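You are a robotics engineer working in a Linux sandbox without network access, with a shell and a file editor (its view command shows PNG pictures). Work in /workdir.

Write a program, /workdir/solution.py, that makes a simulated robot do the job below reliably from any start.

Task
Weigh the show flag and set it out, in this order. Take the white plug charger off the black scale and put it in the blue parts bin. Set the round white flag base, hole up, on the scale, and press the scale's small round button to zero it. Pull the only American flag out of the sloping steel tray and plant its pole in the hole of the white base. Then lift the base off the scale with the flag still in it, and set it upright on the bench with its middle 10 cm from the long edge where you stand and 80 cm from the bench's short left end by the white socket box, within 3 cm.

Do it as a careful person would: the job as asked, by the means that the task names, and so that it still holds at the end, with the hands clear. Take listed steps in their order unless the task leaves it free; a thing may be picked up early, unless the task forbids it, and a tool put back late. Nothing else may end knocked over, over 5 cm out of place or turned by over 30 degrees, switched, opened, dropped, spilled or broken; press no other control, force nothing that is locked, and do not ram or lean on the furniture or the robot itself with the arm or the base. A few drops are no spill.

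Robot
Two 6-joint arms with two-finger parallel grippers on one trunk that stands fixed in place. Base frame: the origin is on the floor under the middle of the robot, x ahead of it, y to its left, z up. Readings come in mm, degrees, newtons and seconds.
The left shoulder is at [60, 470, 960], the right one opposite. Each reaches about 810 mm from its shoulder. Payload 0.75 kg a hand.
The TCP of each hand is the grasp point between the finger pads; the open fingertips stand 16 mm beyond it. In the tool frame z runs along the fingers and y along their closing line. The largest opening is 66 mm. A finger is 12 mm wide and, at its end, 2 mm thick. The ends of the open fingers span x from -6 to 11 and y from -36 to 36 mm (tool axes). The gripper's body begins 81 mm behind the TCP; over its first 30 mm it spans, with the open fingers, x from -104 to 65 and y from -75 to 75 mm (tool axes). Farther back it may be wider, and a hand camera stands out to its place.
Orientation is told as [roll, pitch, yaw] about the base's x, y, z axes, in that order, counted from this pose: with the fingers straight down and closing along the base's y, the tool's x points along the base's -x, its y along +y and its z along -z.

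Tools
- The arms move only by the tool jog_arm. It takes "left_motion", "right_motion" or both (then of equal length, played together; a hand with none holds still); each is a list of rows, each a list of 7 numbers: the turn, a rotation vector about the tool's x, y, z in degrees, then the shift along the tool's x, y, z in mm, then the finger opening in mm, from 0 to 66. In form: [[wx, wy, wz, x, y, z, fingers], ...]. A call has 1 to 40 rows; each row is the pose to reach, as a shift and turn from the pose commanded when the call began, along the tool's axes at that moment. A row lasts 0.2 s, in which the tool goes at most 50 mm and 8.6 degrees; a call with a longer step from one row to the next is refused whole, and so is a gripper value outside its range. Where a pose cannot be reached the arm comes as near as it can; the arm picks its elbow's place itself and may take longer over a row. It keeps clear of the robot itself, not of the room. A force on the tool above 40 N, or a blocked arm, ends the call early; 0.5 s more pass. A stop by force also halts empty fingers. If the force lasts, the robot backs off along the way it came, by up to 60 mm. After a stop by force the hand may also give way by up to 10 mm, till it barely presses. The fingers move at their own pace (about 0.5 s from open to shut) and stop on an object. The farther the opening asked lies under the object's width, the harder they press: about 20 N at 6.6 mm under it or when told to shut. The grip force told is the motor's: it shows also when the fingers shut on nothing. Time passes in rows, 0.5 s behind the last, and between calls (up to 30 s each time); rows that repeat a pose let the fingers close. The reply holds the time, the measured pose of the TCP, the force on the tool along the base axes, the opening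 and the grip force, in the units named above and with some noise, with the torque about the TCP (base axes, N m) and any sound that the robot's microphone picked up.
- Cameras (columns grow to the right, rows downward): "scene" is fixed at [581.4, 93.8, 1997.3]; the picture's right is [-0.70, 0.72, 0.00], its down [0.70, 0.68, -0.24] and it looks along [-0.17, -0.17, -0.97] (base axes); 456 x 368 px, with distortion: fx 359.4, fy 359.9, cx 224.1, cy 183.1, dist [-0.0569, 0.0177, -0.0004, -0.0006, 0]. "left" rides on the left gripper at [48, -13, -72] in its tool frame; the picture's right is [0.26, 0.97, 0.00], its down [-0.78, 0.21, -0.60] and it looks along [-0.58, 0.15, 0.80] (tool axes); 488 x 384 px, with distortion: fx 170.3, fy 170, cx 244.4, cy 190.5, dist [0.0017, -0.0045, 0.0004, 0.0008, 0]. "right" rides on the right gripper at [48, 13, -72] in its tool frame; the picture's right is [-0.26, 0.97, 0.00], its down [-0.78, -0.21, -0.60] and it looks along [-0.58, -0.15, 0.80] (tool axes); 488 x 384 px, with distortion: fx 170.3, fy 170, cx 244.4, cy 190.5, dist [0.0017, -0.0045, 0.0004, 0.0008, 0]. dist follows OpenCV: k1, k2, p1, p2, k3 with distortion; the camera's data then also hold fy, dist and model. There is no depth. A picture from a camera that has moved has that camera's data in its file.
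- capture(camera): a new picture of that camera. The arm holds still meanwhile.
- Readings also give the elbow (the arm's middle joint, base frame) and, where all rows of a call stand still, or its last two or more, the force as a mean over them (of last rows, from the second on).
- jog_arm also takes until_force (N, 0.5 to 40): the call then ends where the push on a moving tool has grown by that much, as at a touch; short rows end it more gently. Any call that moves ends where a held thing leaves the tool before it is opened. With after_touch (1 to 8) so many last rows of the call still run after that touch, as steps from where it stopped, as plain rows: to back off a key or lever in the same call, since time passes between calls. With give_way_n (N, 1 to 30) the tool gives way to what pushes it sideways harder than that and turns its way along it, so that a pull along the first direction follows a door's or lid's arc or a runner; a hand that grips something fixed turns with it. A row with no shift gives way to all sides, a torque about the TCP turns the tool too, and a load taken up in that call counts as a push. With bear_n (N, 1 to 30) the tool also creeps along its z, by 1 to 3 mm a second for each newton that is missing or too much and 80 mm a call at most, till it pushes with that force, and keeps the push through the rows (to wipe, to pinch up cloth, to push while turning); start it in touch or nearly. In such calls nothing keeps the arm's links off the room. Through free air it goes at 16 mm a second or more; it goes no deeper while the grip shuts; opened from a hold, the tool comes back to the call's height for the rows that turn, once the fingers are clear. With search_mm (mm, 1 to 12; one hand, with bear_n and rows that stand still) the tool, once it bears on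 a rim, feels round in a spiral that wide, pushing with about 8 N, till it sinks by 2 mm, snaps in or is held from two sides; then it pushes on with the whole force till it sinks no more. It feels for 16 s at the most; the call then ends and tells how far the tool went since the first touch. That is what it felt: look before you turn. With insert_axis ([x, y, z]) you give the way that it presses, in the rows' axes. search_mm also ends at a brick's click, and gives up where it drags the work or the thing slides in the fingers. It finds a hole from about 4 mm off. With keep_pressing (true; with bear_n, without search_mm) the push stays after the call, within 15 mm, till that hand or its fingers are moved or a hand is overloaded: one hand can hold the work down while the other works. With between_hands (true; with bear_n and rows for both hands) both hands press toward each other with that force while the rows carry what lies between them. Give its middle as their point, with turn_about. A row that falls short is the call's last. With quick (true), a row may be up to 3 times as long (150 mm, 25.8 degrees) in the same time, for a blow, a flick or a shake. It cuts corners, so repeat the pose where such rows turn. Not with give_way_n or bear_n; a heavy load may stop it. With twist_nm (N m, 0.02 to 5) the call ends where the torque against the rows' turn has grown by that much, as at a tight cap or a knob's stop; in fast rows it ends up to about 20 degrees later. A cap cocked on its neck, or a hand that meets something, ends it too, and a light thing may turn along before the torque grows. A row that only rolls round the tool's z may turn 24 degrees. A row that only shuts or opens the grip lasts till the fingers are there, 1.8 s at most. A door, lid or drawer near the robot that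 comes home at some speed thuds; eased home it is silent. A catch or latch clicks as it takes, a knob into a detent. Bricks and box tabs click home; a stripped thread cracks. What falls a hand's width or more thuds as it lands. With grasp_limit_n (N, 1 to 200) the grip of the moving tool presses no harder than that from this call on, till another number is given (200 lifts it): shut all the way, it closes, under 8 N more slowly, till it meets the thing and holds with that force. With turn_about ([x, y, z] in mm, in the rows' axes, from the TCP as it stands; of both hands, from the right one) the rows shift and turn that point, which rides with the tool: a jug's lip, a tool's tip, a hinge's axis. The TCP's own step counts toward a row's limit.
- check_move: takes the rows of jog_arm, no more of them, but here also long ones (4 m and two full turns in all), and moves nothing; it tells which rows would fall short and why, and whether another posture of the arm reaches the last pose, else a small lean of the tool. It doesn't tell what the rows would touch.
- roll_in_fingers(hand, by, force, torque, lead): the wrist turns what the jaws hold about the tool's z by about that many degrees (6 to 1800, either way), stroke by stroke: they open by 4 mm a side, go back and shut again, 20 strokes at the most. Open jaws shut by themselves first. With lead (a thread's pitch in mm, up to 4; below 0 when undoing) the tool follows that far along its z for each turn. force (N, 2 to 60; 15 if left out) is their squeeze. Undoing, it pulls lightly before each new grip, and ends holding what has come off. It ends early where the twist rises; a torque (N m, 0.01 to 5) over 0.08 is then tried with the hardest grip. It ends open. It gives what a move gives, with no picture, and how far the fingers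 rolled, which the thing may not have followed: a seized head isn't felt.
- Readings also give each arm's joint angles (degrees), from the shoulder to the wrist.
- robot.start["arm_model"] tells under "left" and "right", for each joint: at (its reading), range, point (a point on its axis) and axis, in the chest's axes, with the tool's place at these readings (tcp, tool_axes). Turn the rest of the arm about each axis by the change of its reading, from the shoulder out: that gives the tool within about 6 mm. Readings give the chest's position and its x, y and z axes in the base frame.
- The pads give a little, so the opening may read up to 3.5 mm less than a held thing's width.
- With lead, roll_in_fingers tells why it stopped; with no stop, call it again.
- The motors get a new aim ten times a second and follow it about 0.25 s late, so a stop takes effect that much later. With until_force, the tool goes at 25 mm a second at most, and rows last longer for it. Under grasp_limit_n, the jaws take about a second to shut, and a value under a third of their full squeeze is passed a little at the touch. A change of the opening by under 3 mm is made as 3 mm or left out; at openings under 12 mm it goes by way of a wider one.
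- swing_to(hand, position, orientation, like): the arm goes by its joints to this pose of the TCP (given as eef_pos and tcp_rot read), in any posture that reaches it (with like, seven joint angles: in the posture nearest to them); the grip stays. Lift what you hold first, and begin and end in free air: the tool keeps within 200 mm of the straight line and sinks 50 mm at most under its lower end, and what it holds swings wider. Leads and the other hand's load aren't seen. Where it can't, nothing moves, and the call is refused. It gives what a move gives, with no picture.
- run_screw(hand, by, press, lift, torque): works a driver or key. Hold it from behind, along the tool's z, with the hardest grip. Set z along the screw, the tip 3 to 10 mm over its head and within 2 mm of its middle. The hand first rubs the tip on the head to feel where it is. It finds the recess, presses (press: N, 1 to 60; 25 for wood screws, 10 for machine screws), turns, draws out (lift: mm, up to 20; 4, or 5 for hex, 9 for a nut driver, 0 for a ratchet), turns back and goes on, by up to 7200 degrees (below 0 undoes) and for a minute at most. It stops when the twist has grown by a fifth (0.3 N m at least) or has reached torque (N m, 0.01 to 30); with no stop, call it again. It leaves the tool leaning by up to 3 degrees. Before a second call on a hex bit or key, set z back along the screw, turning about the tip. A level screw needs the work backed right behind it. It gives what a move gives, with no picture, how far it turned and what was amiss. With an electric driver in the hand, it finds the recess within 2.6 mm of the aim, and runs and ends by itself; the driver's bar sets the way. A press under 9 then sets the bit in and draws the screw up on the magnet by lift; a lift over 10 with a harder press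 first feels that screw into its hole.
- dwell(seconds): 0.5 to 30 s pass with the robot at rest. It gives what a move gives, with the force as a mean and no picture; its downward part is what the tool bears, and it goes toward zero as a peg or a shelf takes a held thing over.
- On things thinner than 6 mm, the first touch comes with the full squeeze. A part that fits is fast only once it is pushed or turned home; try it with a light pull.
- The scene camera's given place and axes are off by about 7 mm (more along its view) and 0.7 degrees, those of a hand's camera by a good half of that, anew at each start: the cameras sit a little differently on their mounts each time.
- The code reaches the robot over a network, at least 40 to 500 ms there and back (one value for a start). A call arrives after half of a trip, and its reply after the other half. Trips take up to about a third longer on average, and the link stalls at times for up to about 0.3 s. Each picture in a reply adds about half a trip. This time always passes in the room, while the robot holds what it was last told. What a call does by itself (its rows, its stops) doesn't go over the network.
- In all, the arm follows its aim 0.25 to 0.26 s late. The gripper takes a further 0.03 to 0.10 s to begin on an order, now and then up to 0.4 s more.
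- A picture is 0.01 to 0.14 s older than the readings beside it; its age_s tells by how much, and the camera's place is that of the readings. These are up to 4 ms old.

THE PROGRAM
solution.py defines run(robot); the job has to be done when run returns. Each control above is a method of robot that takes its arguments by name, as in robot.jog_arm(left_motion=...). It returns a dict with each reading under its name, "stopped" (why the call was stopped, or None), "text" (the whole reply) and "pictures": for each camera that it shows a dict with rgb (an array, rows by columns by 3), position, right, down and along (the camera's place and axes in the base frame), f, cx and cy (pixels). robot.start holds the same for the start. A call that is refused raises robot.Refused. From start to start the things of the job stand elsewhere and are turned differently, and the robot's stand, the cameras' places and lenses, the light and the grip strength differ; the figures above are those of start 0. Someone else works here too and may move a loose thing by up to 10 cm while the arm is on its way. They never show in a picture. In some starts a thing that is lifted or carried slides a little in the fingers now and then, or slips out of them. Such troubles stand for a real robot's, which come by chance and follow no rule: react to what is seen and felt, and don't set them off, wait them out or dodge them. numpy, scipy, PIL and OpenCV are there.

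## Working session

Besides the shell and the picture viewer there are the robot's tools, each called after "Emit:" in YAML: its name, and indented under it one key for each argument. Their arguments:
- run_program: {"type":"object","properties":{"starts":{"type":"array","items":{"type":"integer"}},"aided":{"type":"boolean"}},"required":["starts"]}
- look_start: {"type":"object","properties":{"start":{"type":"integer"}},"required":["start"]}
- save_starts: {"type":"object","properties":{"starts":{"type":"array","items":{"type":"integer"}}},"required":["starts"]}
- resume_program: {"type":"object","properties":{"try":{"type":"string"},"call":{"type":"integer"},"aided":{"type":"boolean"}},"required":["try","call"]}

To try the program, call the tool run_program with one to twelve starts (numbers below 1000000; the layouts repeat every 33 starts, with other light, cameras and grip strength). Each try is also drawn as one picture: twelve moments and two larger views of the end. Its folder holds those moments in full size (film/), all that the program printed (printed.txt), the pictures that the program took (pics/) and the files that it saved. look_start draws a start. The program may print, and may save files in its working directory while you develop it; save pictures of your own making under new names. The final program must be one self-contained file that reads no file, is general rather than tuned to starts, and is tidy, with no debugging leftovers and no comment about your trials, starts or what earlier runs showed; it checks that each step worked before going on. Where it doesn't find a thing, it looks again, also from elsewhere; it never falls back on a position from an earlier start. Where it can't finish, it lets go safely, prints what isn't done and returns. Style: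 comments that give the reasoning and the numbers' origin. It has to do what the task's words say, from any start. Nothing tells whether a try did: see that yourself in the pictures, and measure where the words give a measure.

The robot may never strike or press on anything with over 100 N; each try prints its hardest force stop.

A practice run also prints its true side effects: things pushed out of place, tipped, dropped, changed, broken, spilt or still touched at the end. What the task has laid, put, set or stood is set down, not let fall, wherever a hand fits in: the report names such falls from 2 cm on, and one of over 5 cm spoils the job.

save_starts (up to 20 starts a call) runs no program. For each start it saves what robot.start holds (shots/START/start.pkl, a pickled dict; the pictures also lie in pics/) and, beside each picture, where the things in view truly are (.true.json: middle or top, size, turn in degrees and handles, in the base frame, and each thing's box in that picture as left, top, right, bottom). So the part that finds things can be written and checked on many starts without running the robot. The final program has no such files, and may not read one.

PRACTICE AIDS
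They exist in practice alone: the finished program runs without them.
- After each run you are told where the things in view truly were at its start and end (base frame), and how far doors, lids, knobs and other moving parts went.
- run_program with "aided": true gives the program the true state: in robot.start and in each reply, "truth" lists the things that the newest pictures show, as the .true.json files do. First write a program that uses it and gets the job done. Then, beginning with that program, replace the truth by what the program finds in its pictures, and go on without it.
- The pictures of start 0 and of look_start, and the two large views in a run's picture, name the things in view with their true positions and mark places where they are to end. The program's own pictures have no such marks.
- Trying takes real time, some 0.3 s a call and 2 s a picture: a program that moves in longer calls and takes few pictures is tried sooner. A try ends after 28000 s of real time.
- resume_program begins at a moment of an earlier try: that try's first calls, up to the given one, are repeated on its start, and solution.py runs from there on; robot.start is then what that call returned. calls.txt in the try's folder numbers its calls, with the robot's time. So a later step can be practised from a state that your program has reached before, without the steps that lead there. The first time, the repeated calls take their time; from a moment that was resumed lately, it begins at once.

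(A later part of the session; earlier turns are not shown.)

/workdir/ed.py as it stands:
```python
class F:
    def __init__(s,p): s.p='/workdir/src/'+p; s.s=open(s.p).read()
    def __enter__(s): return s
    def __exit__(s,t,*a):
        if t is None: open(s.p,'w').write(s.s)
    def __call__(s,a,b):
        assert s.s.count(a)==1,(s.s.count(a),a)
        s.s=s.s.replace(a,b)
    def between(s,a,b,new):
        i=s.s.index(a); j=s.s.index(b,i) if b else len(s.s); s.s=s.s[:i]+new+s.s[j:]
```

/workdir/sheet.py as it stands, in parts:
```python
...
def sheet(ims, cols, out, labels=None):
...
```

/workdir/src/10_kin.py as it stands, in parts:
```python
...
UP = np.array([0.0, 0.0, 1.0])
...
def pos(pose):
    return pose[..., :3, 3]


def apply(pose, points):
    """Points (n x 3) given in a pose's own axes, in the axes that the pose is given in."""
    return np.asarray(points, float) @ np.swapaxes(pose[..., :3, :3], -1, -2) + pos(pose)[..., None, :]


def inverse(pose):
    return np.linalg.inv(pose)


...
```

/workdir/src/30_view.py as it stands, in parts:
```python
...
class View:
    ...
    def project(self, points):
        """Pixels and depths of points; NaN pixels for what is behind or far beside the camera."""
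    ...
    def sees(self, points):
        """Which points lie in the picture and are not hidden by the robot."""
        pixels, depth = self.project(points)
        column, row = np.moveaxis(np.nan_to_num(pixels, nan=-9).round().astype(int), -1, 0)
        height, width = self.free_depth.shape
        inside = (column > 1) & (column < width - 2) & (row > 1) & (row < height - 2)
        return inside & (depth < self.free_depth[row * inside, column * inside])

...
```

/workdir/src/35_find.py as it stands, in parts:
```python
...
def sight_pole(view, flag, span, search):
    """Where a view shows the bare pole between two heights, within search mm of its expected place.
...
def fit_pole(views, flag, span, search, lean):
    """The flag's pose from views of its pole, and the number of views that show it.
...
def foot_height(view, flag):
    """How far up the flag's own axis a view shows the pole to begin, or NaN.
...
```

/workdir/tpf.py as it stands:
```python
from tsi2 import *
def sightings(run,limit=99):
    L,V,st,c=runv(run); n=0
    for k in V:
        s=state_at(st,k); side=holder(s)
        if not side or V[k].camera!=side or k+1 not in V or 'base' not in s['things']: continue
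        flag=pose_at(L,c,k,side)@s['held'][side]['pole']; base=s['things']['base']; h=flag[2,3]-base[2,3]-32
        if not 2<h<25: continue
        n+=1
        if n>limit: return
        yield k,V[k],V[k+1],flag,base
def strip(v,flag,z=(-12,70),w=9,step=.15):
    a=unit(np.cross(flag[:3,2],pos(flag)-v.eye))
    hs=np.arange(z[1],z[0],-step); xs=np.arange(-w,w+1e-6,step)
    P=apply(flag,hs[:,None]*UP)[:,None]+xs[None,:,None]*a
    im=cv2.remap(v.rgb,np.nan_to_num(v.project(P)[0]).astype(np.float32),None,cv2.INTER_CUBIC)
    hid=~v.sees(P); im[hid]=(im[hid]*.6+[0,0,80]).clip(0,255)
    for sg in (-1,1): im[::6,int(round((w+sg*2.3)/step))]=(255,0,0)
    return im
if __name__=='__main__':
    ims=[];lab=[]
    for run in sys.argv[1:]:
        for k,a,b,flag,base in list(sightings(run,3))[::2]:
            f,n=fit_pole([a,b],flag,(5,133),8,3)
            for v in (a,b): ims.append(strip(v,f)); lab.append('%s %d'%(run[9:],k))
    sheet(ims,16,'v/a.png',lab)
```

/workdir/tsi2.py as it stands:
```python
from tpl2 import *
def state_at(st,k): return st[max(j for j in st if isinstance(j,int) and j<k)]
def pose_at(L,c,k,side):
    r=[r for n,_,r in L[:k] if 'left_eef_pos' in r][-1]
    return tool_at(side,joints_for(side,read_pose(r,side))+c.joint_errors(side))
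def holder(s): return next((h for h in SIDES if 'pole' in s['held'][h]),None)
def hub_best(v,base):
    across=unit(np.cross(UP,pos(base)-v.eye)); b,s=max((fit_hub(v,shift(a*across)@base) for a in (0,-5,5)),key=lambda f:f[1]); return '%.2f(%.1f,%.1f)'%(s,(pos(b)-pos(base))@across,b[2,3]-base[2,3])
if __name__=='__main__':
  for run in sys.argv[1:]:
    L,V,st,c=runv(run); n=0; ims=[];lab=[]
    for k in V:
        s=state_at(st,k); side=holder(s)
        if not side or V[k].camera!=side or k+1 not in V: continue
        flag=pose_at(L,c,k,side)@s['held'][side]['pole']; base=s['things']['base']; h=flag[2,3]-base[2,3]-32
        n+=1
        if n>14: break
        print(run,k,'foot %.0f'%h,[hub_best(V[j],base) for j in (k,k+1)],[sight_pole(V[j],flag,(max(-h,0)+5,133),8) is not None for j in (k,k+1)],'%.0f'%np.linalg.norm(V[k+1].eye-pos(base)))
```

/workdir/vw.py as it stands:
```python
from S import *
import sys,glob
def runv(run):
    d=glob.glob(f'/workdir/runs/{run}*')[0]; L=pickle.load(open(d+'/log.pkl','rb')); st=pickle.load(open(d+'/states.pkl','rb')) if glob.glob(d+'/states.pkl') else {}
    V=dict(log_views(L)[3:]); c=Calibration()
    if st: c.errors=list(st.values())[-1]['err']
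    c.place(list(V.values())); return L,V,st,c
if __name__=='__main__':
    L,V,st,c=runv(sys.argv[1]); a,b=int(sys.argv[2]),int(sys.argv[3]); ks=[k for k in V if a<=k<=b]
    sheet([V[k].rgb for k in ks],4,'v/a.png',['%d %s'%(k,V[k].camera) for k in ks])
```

View /workdir/v/a.png

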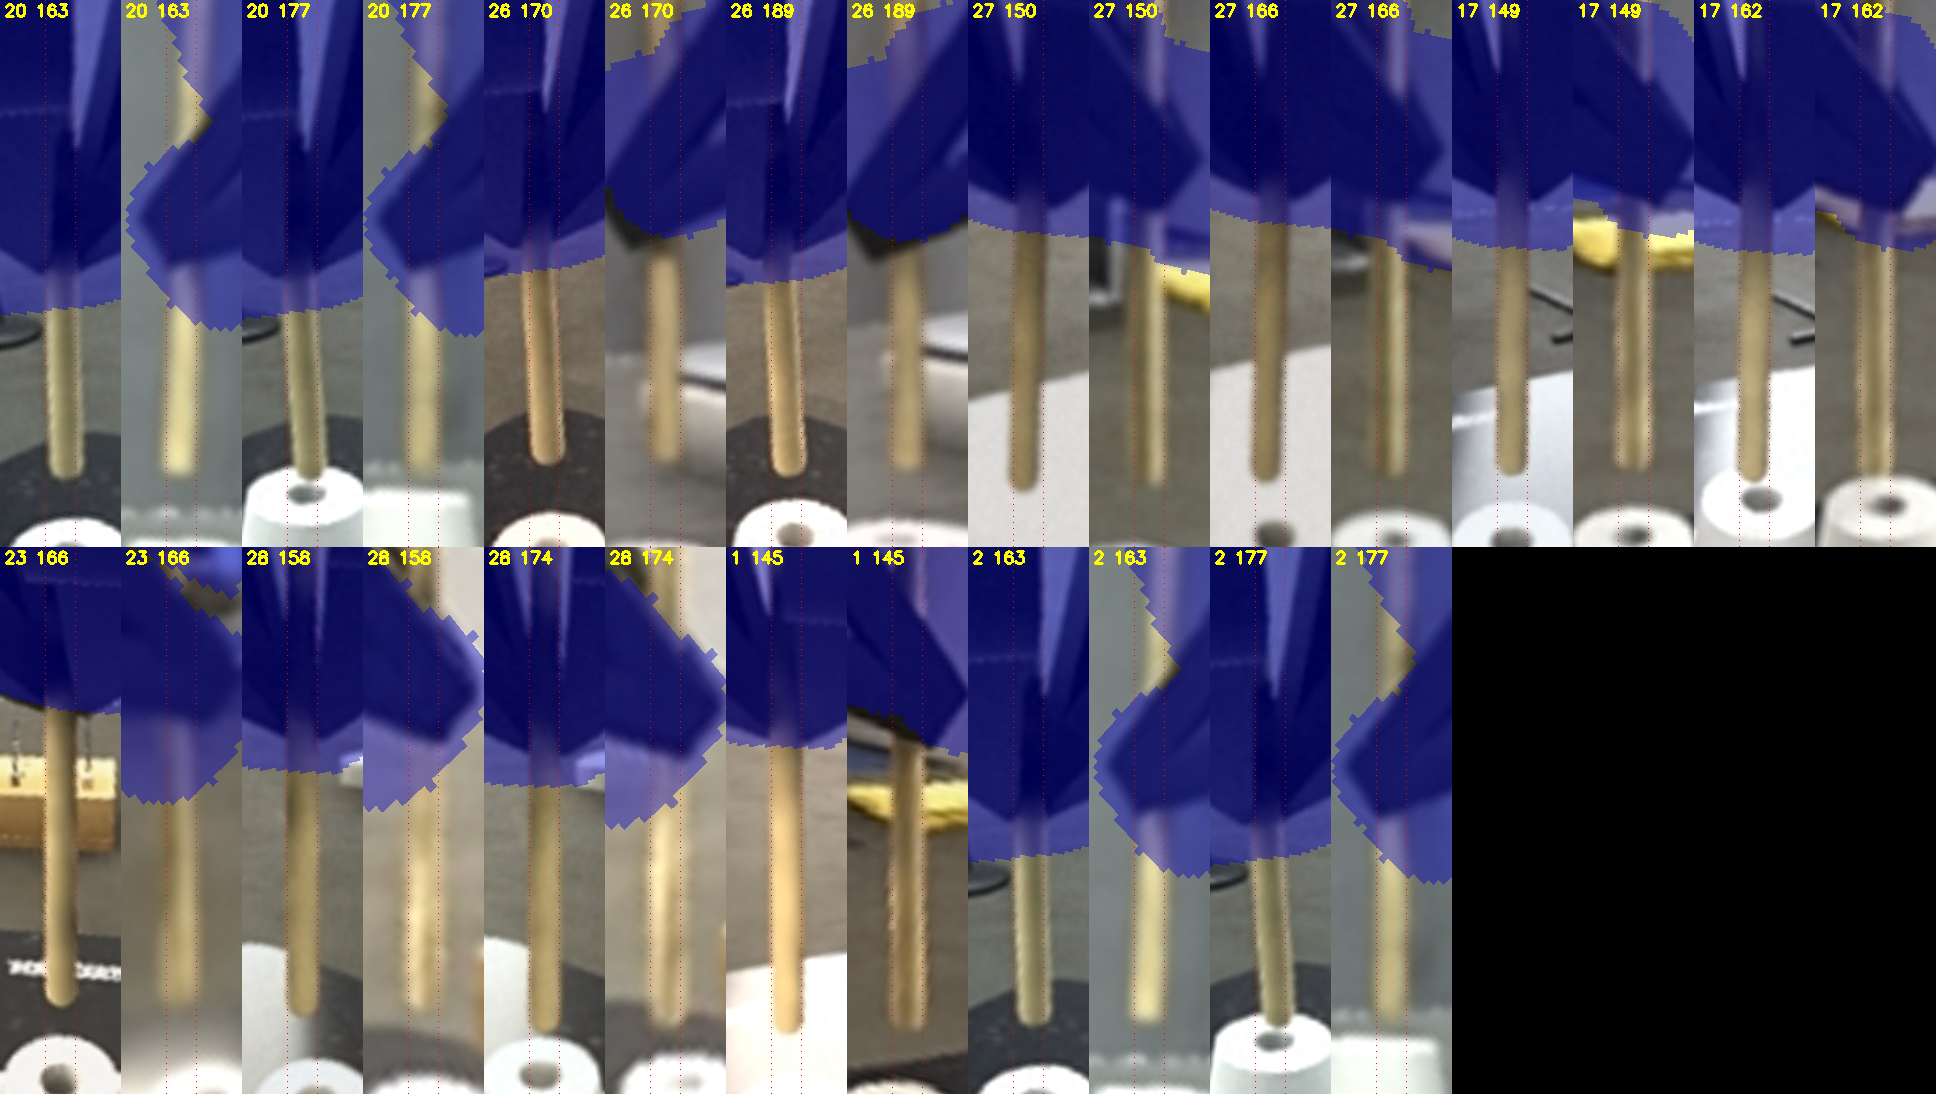

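```bash
cd /workdir && export OMP_NUM_THREADS=1 && python - <<'E'
from tpf import *
for run in ('027_start20','027_start26','027_start2','027_start27'):
  L,V,st,c=runv(run)
  for k,a,b,flag,base in sightings(run,5):
    side=a.camera; T=pose_at(L,c,k,side)
    f,n=fit_pole([a,b],flag,(5,133),8,3)
    ac,pts=sight_pole(a,f,(5,133),3)
    loc=apply(inverse(f),pts); acl=ac@f[:3,:3]
    h=inverse(T)@f
    ac2,pts2=sight_pole(b,f,(5,133),3); loc2=apply(inverse(f),pts2)
    print(run,k,'own',loc@acl,loc[:,2],'obs',loc2@(ac2@f[:3,:3]),loc2[:,2],'in tool: foot',pos(h),'axis',h[:3,2],'ylean %.1f'%np.degrees(h[1,2]))
E
```

```text
027_start20 163 own [ 0.07 -0.2 ] [  5. 131.] obs [-0.23  0.47] [ 5. 59.] in tool: foot [34.09 -0.98 29.46] axis [-0.85  0.04 -0.53] ylean 2.0
027_start20 170 own [-0.17  2.6 ] [  5. 131.] obs [-0.07  0.24] [ 5. 55.] in tool: foot [34.75 -0.81 30.35] axis [-0.83  0.05 -0.56] ylean 2.9
027_start20 177 own [ 0.16 -0.2 ] [  5. 131.] obs [ 0.07 -0.36] [ 5. 59.] in tool: foot [33.94 -1.01 29.16] axis [-0.83  0.08 -0.55] ylean 4.3
027_start20 183 own [ 0.03 -0.2 ] [  5. 131.] obs [ 0.23 -0.29] [ 5. 59.] in tool: foot [33.74 -1.03 29.68] axis [-0.83  0.07 -0.56] ylean 4.3
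027_start20 189 own [-0.28  1.11] [  5. 131.] obs [-0.02  0.26] [ 5. 59.] in tool: foot [33.63 -1.64 29.6 ] axis [-0.83  0.13 -0.55] ylean 7.4
027_start26 170 own [ 0.1 -0.2] [  5. 131.] obs [ 0.   -0.03] [  5. 131.] in tool: foot [38.35 -1.67 28.8 ] axis [-0.82  0.06 -0.56] ylean 3.2
027_start26 181 own [-0.09  0.15] [  5. 131.] obs [ 0.14 -0.05] [  5. 131.] in tool: foot [36.97 -1.68 27.61] axis [-0.83  0.05 -0.56] ylean 3.1
027_start26 189 own [-0.02  0.15] [  5. 131.] obs [-0.03 -0.01] [  5. 131.] in tool: foot [37.05 -1.64 28.03] axis [-0.82  0.05 -0.56] ylean 3.0
027_start26 197 own [-0.02  0.15] [  5. 131.] obs [-0.01 -0.  ] [  5. 131.] in tool: foot [37.07 -1.7  28.26] axis [-0.82  0.05 -0.57] ylean 3.1
027_start26 207 own [-0.02 -0.15] [  5. 131.] obs [-0.01  0.01] [  5. 131.] in tool: foot [37.05 -2.24 28.22] axis [-0.82  0.08 -0.57] ylean 4.8
027_start2 163 own [ 0.07 -0.2 ] [  5. 131.] obs [-0.23  0.47] [ 5. 59.] in tool: foot [34.09 -0.98 29.46] axis [-0.85  0.04 -0.53] ylean 2.0
027_start2 170 own [-0.17  2.6 ] [  5. 131.] obs [-0.07  0.24] [ 5. 55.] in tool: foot [34.75 -0.81 30.35] axis [-0.83  0.05 -0.56] ylean 2.9
027_start2 177 own [ 0.16 -0.2 ] [  5. 131.] obs [ 0.07 -0.36] [ 5. 59.] in tool: foot [33.94 -1.01 29.16] axis [-0.83  0.08 -0.55] ylean 4.3
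027_start2 183 own [ 0.03 -0.2 ] [  5. 131.] obs [ 0.23 -0.29] [ 5. 59.] in tool: foot [33.74 -1.03 29.68] axis [-0.83  0.07 -0.56] ylean 4.3
027_start2 189 own [-0.28  1.11] [  5. 131.] obs [-0.02  0.26] [ 5. 59.] in tool: foot [33.63 -1.64 29.6 ] axis [-0.83  0.13 -0.55] ylean 7.4
027_start27 150 own [ 0.21 -1.17] [  5. 131.] obs [ 0.02 -0.08] [  5. 131.] in tool: foot [41.46  1.8  38.  ] axis [-0.8  -0.03 -0.6 ] ylean -1.6
027_start27 159 own [ 0.   -0.01] [  5. 131.] obs [-0.06  0.19] [  5. 131.] in tool: foot [42.38  1.09 38.79] axis [-0.8  -0.02 -0.6 ] ylean -1.4
027_start27 166 own [ 0.06 -0.14] [  5. 131.] obs [ 0.   -0.03] [  5. 131.] in tool: foot [42.61  1.41 38.64] axis [-0.8  -0.03 -0.6 ] ylean -1.6
027_start27 174 own [ 0.04 -0.43] [  5. 131.] obs [0.01 0.01] [  5. 131.] in tool: foot [43.15  1.45 39.21] axis [-0.8  -0.03 -0.6 ] ylean -1.8
027_start27 180 own [0.02 0.01] [  5. 131.] obs [-0.02  0.05] [  5. 131.] in tool: foot [42.76  1.79 38.94] axis [-0.8  -0.03 -0.6 ] ylean -1.6
```

```bash
cd /workdir && export OMP_NUM_THREADS=1 && sed -i "s|d=glob.glob(f'/workdir/runs/{run}\*')\[0\]|d=sorted(glob.glob(f'/workdir/runs/{run}*'))[0]|" vw.py && python - <<'E'
from tpf import *
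ims=[];lab=[]
for run in ('027_start20','027_start26','027_start27'):
  for k,a,b,flag,base in list(sightings(run,3))[2:]:
    for v in (a,b):
        im=v.rgb.copy(); hid=v.free_depth<1e9; im[hid]=(im[hid]*.8+[0,0,50]).clip(0,255)
        im=cv2.resize(im,None,fx=1.3,fy=1.3)
        P=apply(flag,np.arange(5,133,6)[:,None]*UP)
        for p,s in zip(v.project(P)[0],v.sees(P)):
            if np.isfinite(p).all(): cv2.circle(im,((p+.5)*1.3).astype(int).tolist(),1,(0,255,0) if s else (255,0,0),-1)
        ims.append(im); lab.append('%s %d'%(run[9:],k))
sheet(ims,3,'v/a.png',lab)
E
```

```text
(no output)
```

View /workdir/v/a.png

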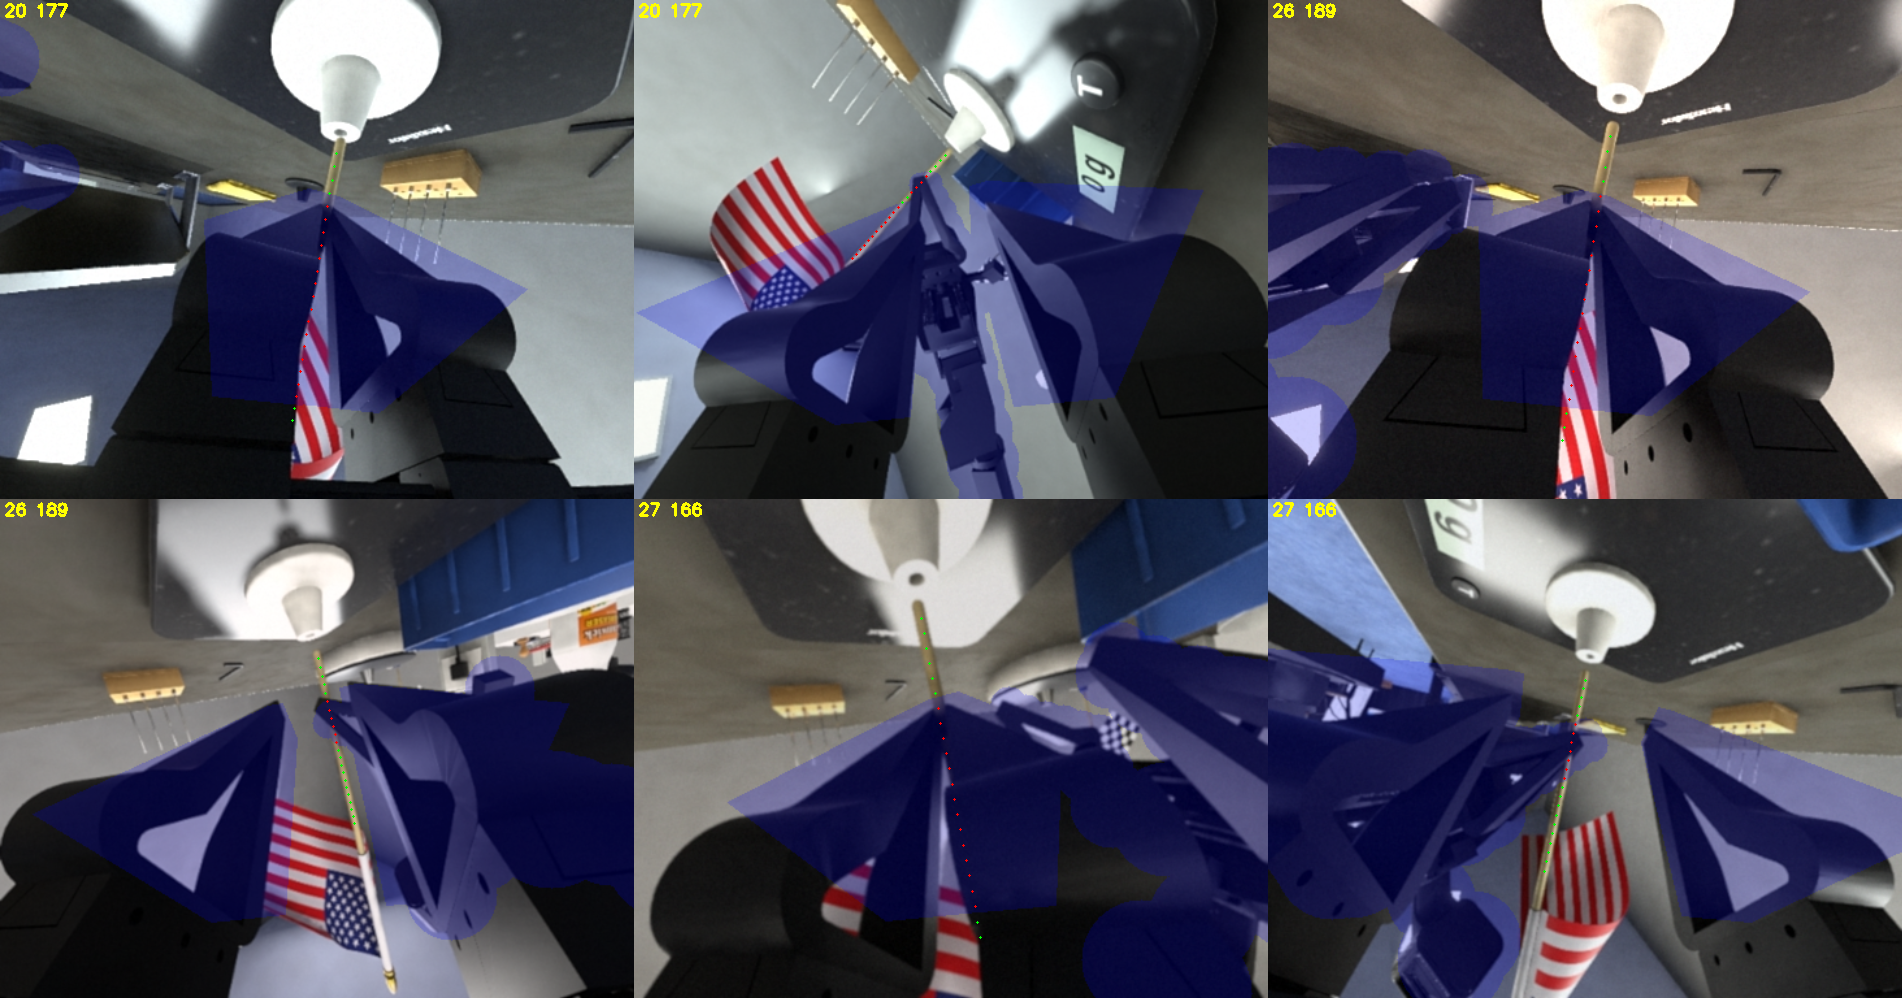

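```bash
cd /workdir && export OMP_NUM_THREADS=1 && python - <<'E'
from ed import F
with F('30_view.py') as r:
    r("sections = ((19, (-8, 12), 5), (-52, (-16, 34), 20))","sections = ((19, (-8, 12), 5), (-52, (-16, 34), 20), (-80, (-20, 20), 20))")
E
python - <<'E'
from tpf import *
ims=[];lab=[]
for run in ('027_start20','027_start26','027_start27'):
  for k,a,b,flag,base in list(sightings(run,3))[2:]:
    for v in (a,b):
        im=v.rgb.copy(); hid=v.free_depth<1e9; im[hid]=(im[hid]*.8+[0,0,50]).clip(0,255)
        P=apply(flag,np.arange(5,133,6)[:,None]*UP)
        for p,s in zip(v.project(P)[0],v.sees(P)):
            if np.isfinite(p).all(): cv2.circle(im,((p+.5)).astype(int).tolist(),1,(0,255,0) if s else (255,0,0),-1)
        ims.append(im); lab.append('%s %d'%(run[9:],k))
sheet(ims,3,'v/a.png',lab)
import glob,os
for d in sorted(glob.glob('runs/02[67]*')):
  run=os.path.basename(d)
  L,V,st,c=runv(run); out=[]; h=None
  for k,a,b,flag,base in sightings(run,8):
    side=a.camera; T=pose_at(L,c,k,side)
    if h is not None: flag=T@h
    else:
        h=inverse(T)@flag; first=(pos(h)[1],np.degrees(h[1,2]))
    f,n=fit_pole([a,b],flag,(5,133),8,3)
    h=inverse(T)@f
    g=pos(h)+h[:3,2]*(-pos(h)@h[:3,2])
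    out.append('%d:%.1f/%.1f|%.1f'%(n,pos(h)[1],g[1],np.degrees(h[1,2])))
  print(run,side,'first %.1f %.1f '%first,' '.join(out))
E
```

```text
026_start10 left first 0.0 0.8  2:0.8/-0.3|-1.4
026_start11 right first -1.5 -0.2  1:-1.6/-1.2|0.4 2:-1.7/-1.2|0.5
026_start13 right first -1.2 0.3  2:-0.8/-0.4|0.4 2:-1.3/-0.7|0.5 2:-0.9/-0.6|0.3 2:-1.2/-0.9|0.3 2:-1.1/-0.9|0.2 2:-1.3/-0.6|0.7 2:-1.2/-0.9|0.3 2:-1.1/-0.6|0.5
026_start16 left first 1.6 -0.9  2:1.3/0.2|-1.2
026_start18 right first 1.7 -0.5  2:1.5/1.6|0.1
026_start3 left first 0.5 0.9  2:0.5/0.7|0.2 2:1.1/1.1|0.1 2:0.6/1.3|0.9
027_start1 right first 0.6 0.7  2:0.2/0.7|0.5 2:0.2/0.3|0.1
027_start17 right first 1.6 -1.2  2:1.4/2.1|0.7 2:1.3/1.6|0.3 2:1.1/1.4|0.3 2:1.5/1.8|0.3 2:1.5/2.0|0.6 2:0.9/1.2|0.3
027_start2 right first 0.7 -0.2  2:0.3/-0.1|-0.4
027_start20 left first 0.4 -1.8  2:-0.3/-0.7|-0.4 2:0.3/-0.8|-1.4 2:0.6/-1.6|-2.8 2:0.4/-1.3|-2.1 2:-0.0/-1.0|-1.2 2:-0.0/-1.0|-1.3 2:0.3/-1.7|-2.6 2:0.4/-1.5|-2.5
027_start23 right first -1.0 0.1  2:-0.7/-1.1|-0.3 2:-0.8/-1.0|-0.2
027_start26 left first -0.8 -0.6  2:-0.7/-1.9|-1.4 2:-0.9/-2.4|-1.8 2:-0.8/-2.5|-2.0 2:-0.9/-2.4|-1.8 2:-1.0/-2.5|-1.7 2:-0.6/-2.2|-2.0 2:-0.5/-2.5|-2.3 2:-0.4/-2.0|-1.9
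027_start27 right first 2.6 -1.8  2:1.1/1.3|0.2 2:0.5/0.8|0.3 2:0.7/1.0|0.3 2:0.7/0.9|0.2 2:1.1/1.5|0.3 2:1.1/1.4|0.3 2:1.2/1.4|0.2 2:0.7/0.9|0.2
027_start28 right first 1.3 -0.2  2:1.2/1.2|0.1 2:1.0/0.9|-0.1 2:1.3/1.0|-0.3
```

View /workdir/v/a.png

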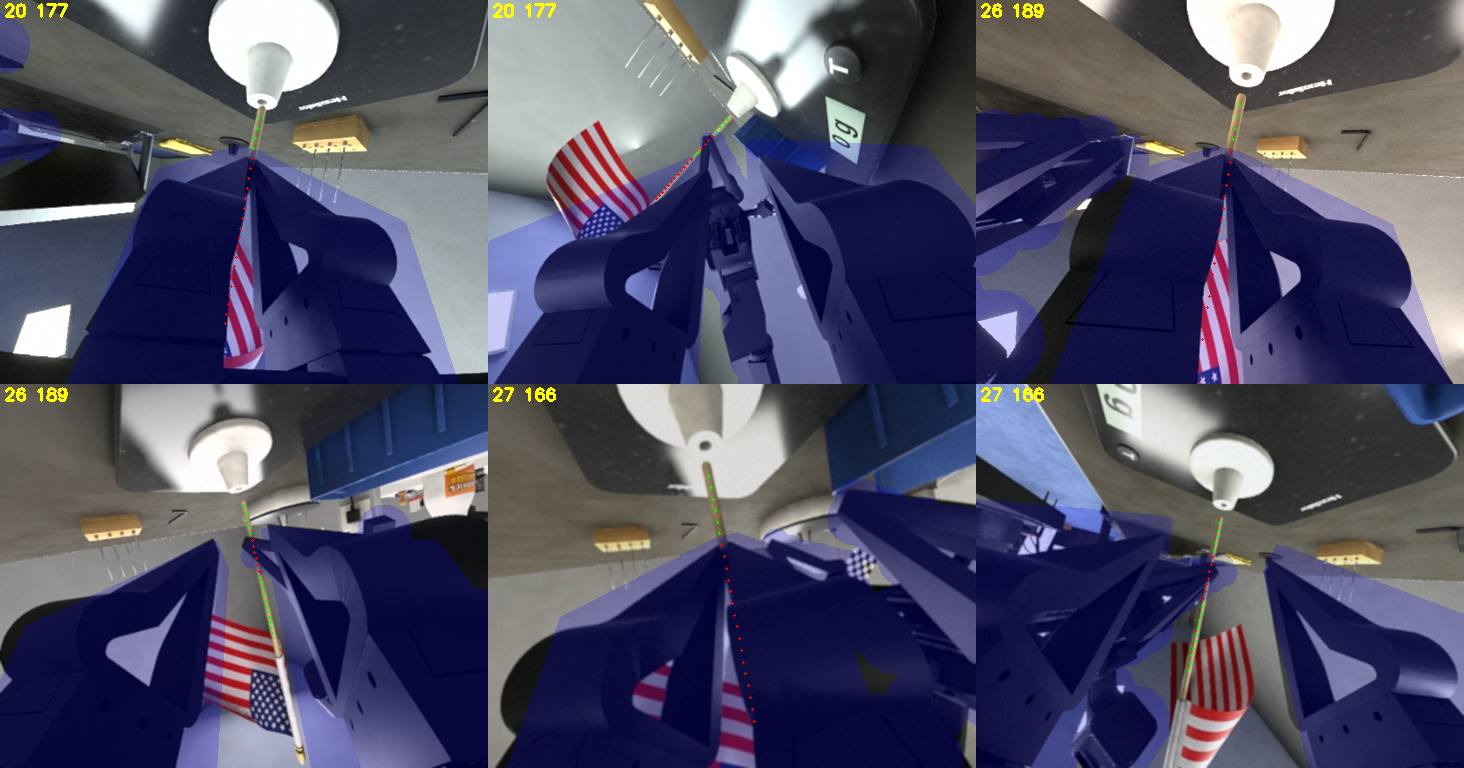

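```bash
cd /workdir && export OMP_NUM_THREADS=1 && grep -E "sight base|deep|look_for|Setback" runs/026_start11/printed.txt | cut -c1-200; cat tdeep2.py; python - <<'E'
from tpf import *
import glob,os
for d in sorted(glob.glob('runs/02[67]*')):
  run=os.path.basename(d)
  L,V,st,c=runv(run); out=[]; h=None
  for k,a,b,flag,base in sightings(run,14):
    side=a.camera; T=pose_at(L,c,k,side)
    if h is not None: flag=T@h
    f,n=fit_pole([a,b],flag,(5,133),8,3)
    h=inverse(T)@f
    out.append('%d:%.1f'%(n,foot_height(a,f)))
  print(run,side,' '.join(out))
E
python tpf.py 027_start20 027_start26 027_start27 027_start17 027_start23 027_start28 026_start11 027_start2
```

```text
Setback: the bench's edges are not to be seen.
Setback: right arm: stopped in row 5 (right hand): the held thing left the tool; the commanded pose is now the measured one.
   look_for base
   look_for base
   sight base [-0.19 -0.41] foot [-0.95  0.12] rise 0.3 hi 0.6 dist 285 cross 63  0.9 0.2/-2.4>-6.4  0.9 1.5/-21.8>-24.3
   deep 1 [array([-0.29,  1.65, 24.49]), array([ 0.62,  0.57, 24.13])]
from th import *
from tsi2 import state_at,pose_at,holder,hub_best
ims=[];lab=[]
for run in sys.argv[1:]:
    L,V,st,c=runv(run)
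    for k in V:
        if k-1 not in st: continue
        s=st[k-1]; side=holder(s)
        if not side or V[k].camera!=side or k+1 not in V or 'base' not in s['things']: continue
        flag=pose_at(L,c,k,side)@s['held'][side]['pole']; base=s['things']['base']; h=flag[2,3]-base[2,3]-32
        if h>-10: continue
        T=tdict(L[k+1][2])
        print(run,k,'h %.0f'%h,T['small american flag']['centre'],T['small american flag']['tilt'],T['flag desk stand']['centre'])
        for j in (k,k+1):
            f,n=fit_pole([V[j]],flag,(30,133),8,3); print('    ',n,apply(inverse(flag),apply(f,[25*UP,60*UP]))[:,:2].ravel(),V[j].sees(apply(flag,np.arange(30,133,2.)[:,None]*UP)).sum())
            im,px=side_view(V[j],base,38,(-15,110),.3); a=unit(np.cross(UP,pos(base)-V[j].eye))
            for sg in (-1,1):
                for p in px(apply(f,np.arange(0,140,6)[:,None]*UP)+sg*2.5*a): cv2.circle(im,p.round().astype(int).tolist(),1,(0,255,0),-1)
            ims.append(im); lab.append(j)
sheet(ims[:10],5,'v/a.png',lab[:10])
026_start10 left 2:-0.1
026_start11 right 1:0.4 2:0.9
026_start13 right 2:0.1 2:0.1 2:0.1 2:0.0 2:0.0 2:-0.5 2:0.0 2:0.6
026_start16 left 2:0.9
026_start18 right 2:-0.4
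026_start3 left 2:-0.3 2:-0.3 2:0.2
027_start1 right 2:-1.4 2:-1.4
027_start17 right 2:0.4 2:0.4 2:-0.1 2:0.4 2:0.4 2:-1.1
027_start2 right 2:0.7
027_start20 left 2:-1.3 2:-0.3 2:-0.3 2:-0.3 2:0.2 2:-0.8 2:-0.8 2:-0.8 2:-0.3 2:-0.8 2:-0.8 2:-0.3 2:-0.3 2:-0.3
027_start23 right 2:2.1 2:2.1
027_start26 left 2:1.4 2:0.9 2:1.4 2:1.4 2:1.4 2:1.4 2:1.4 2:1.4 2:1.4 2:1.4 2:1.4 2:1.5 2:1.4 2:2.0
027_start27 right 2:-1.9 2:-1.9 2:-1.9 2:-1.9 2:-1.9 2:-2.0 2:-2.0 2:-2.0 2:-3.5 2:-1.9 2:-2.0
027_start28 right 2:1.0 2:0.5 2:1.0
```

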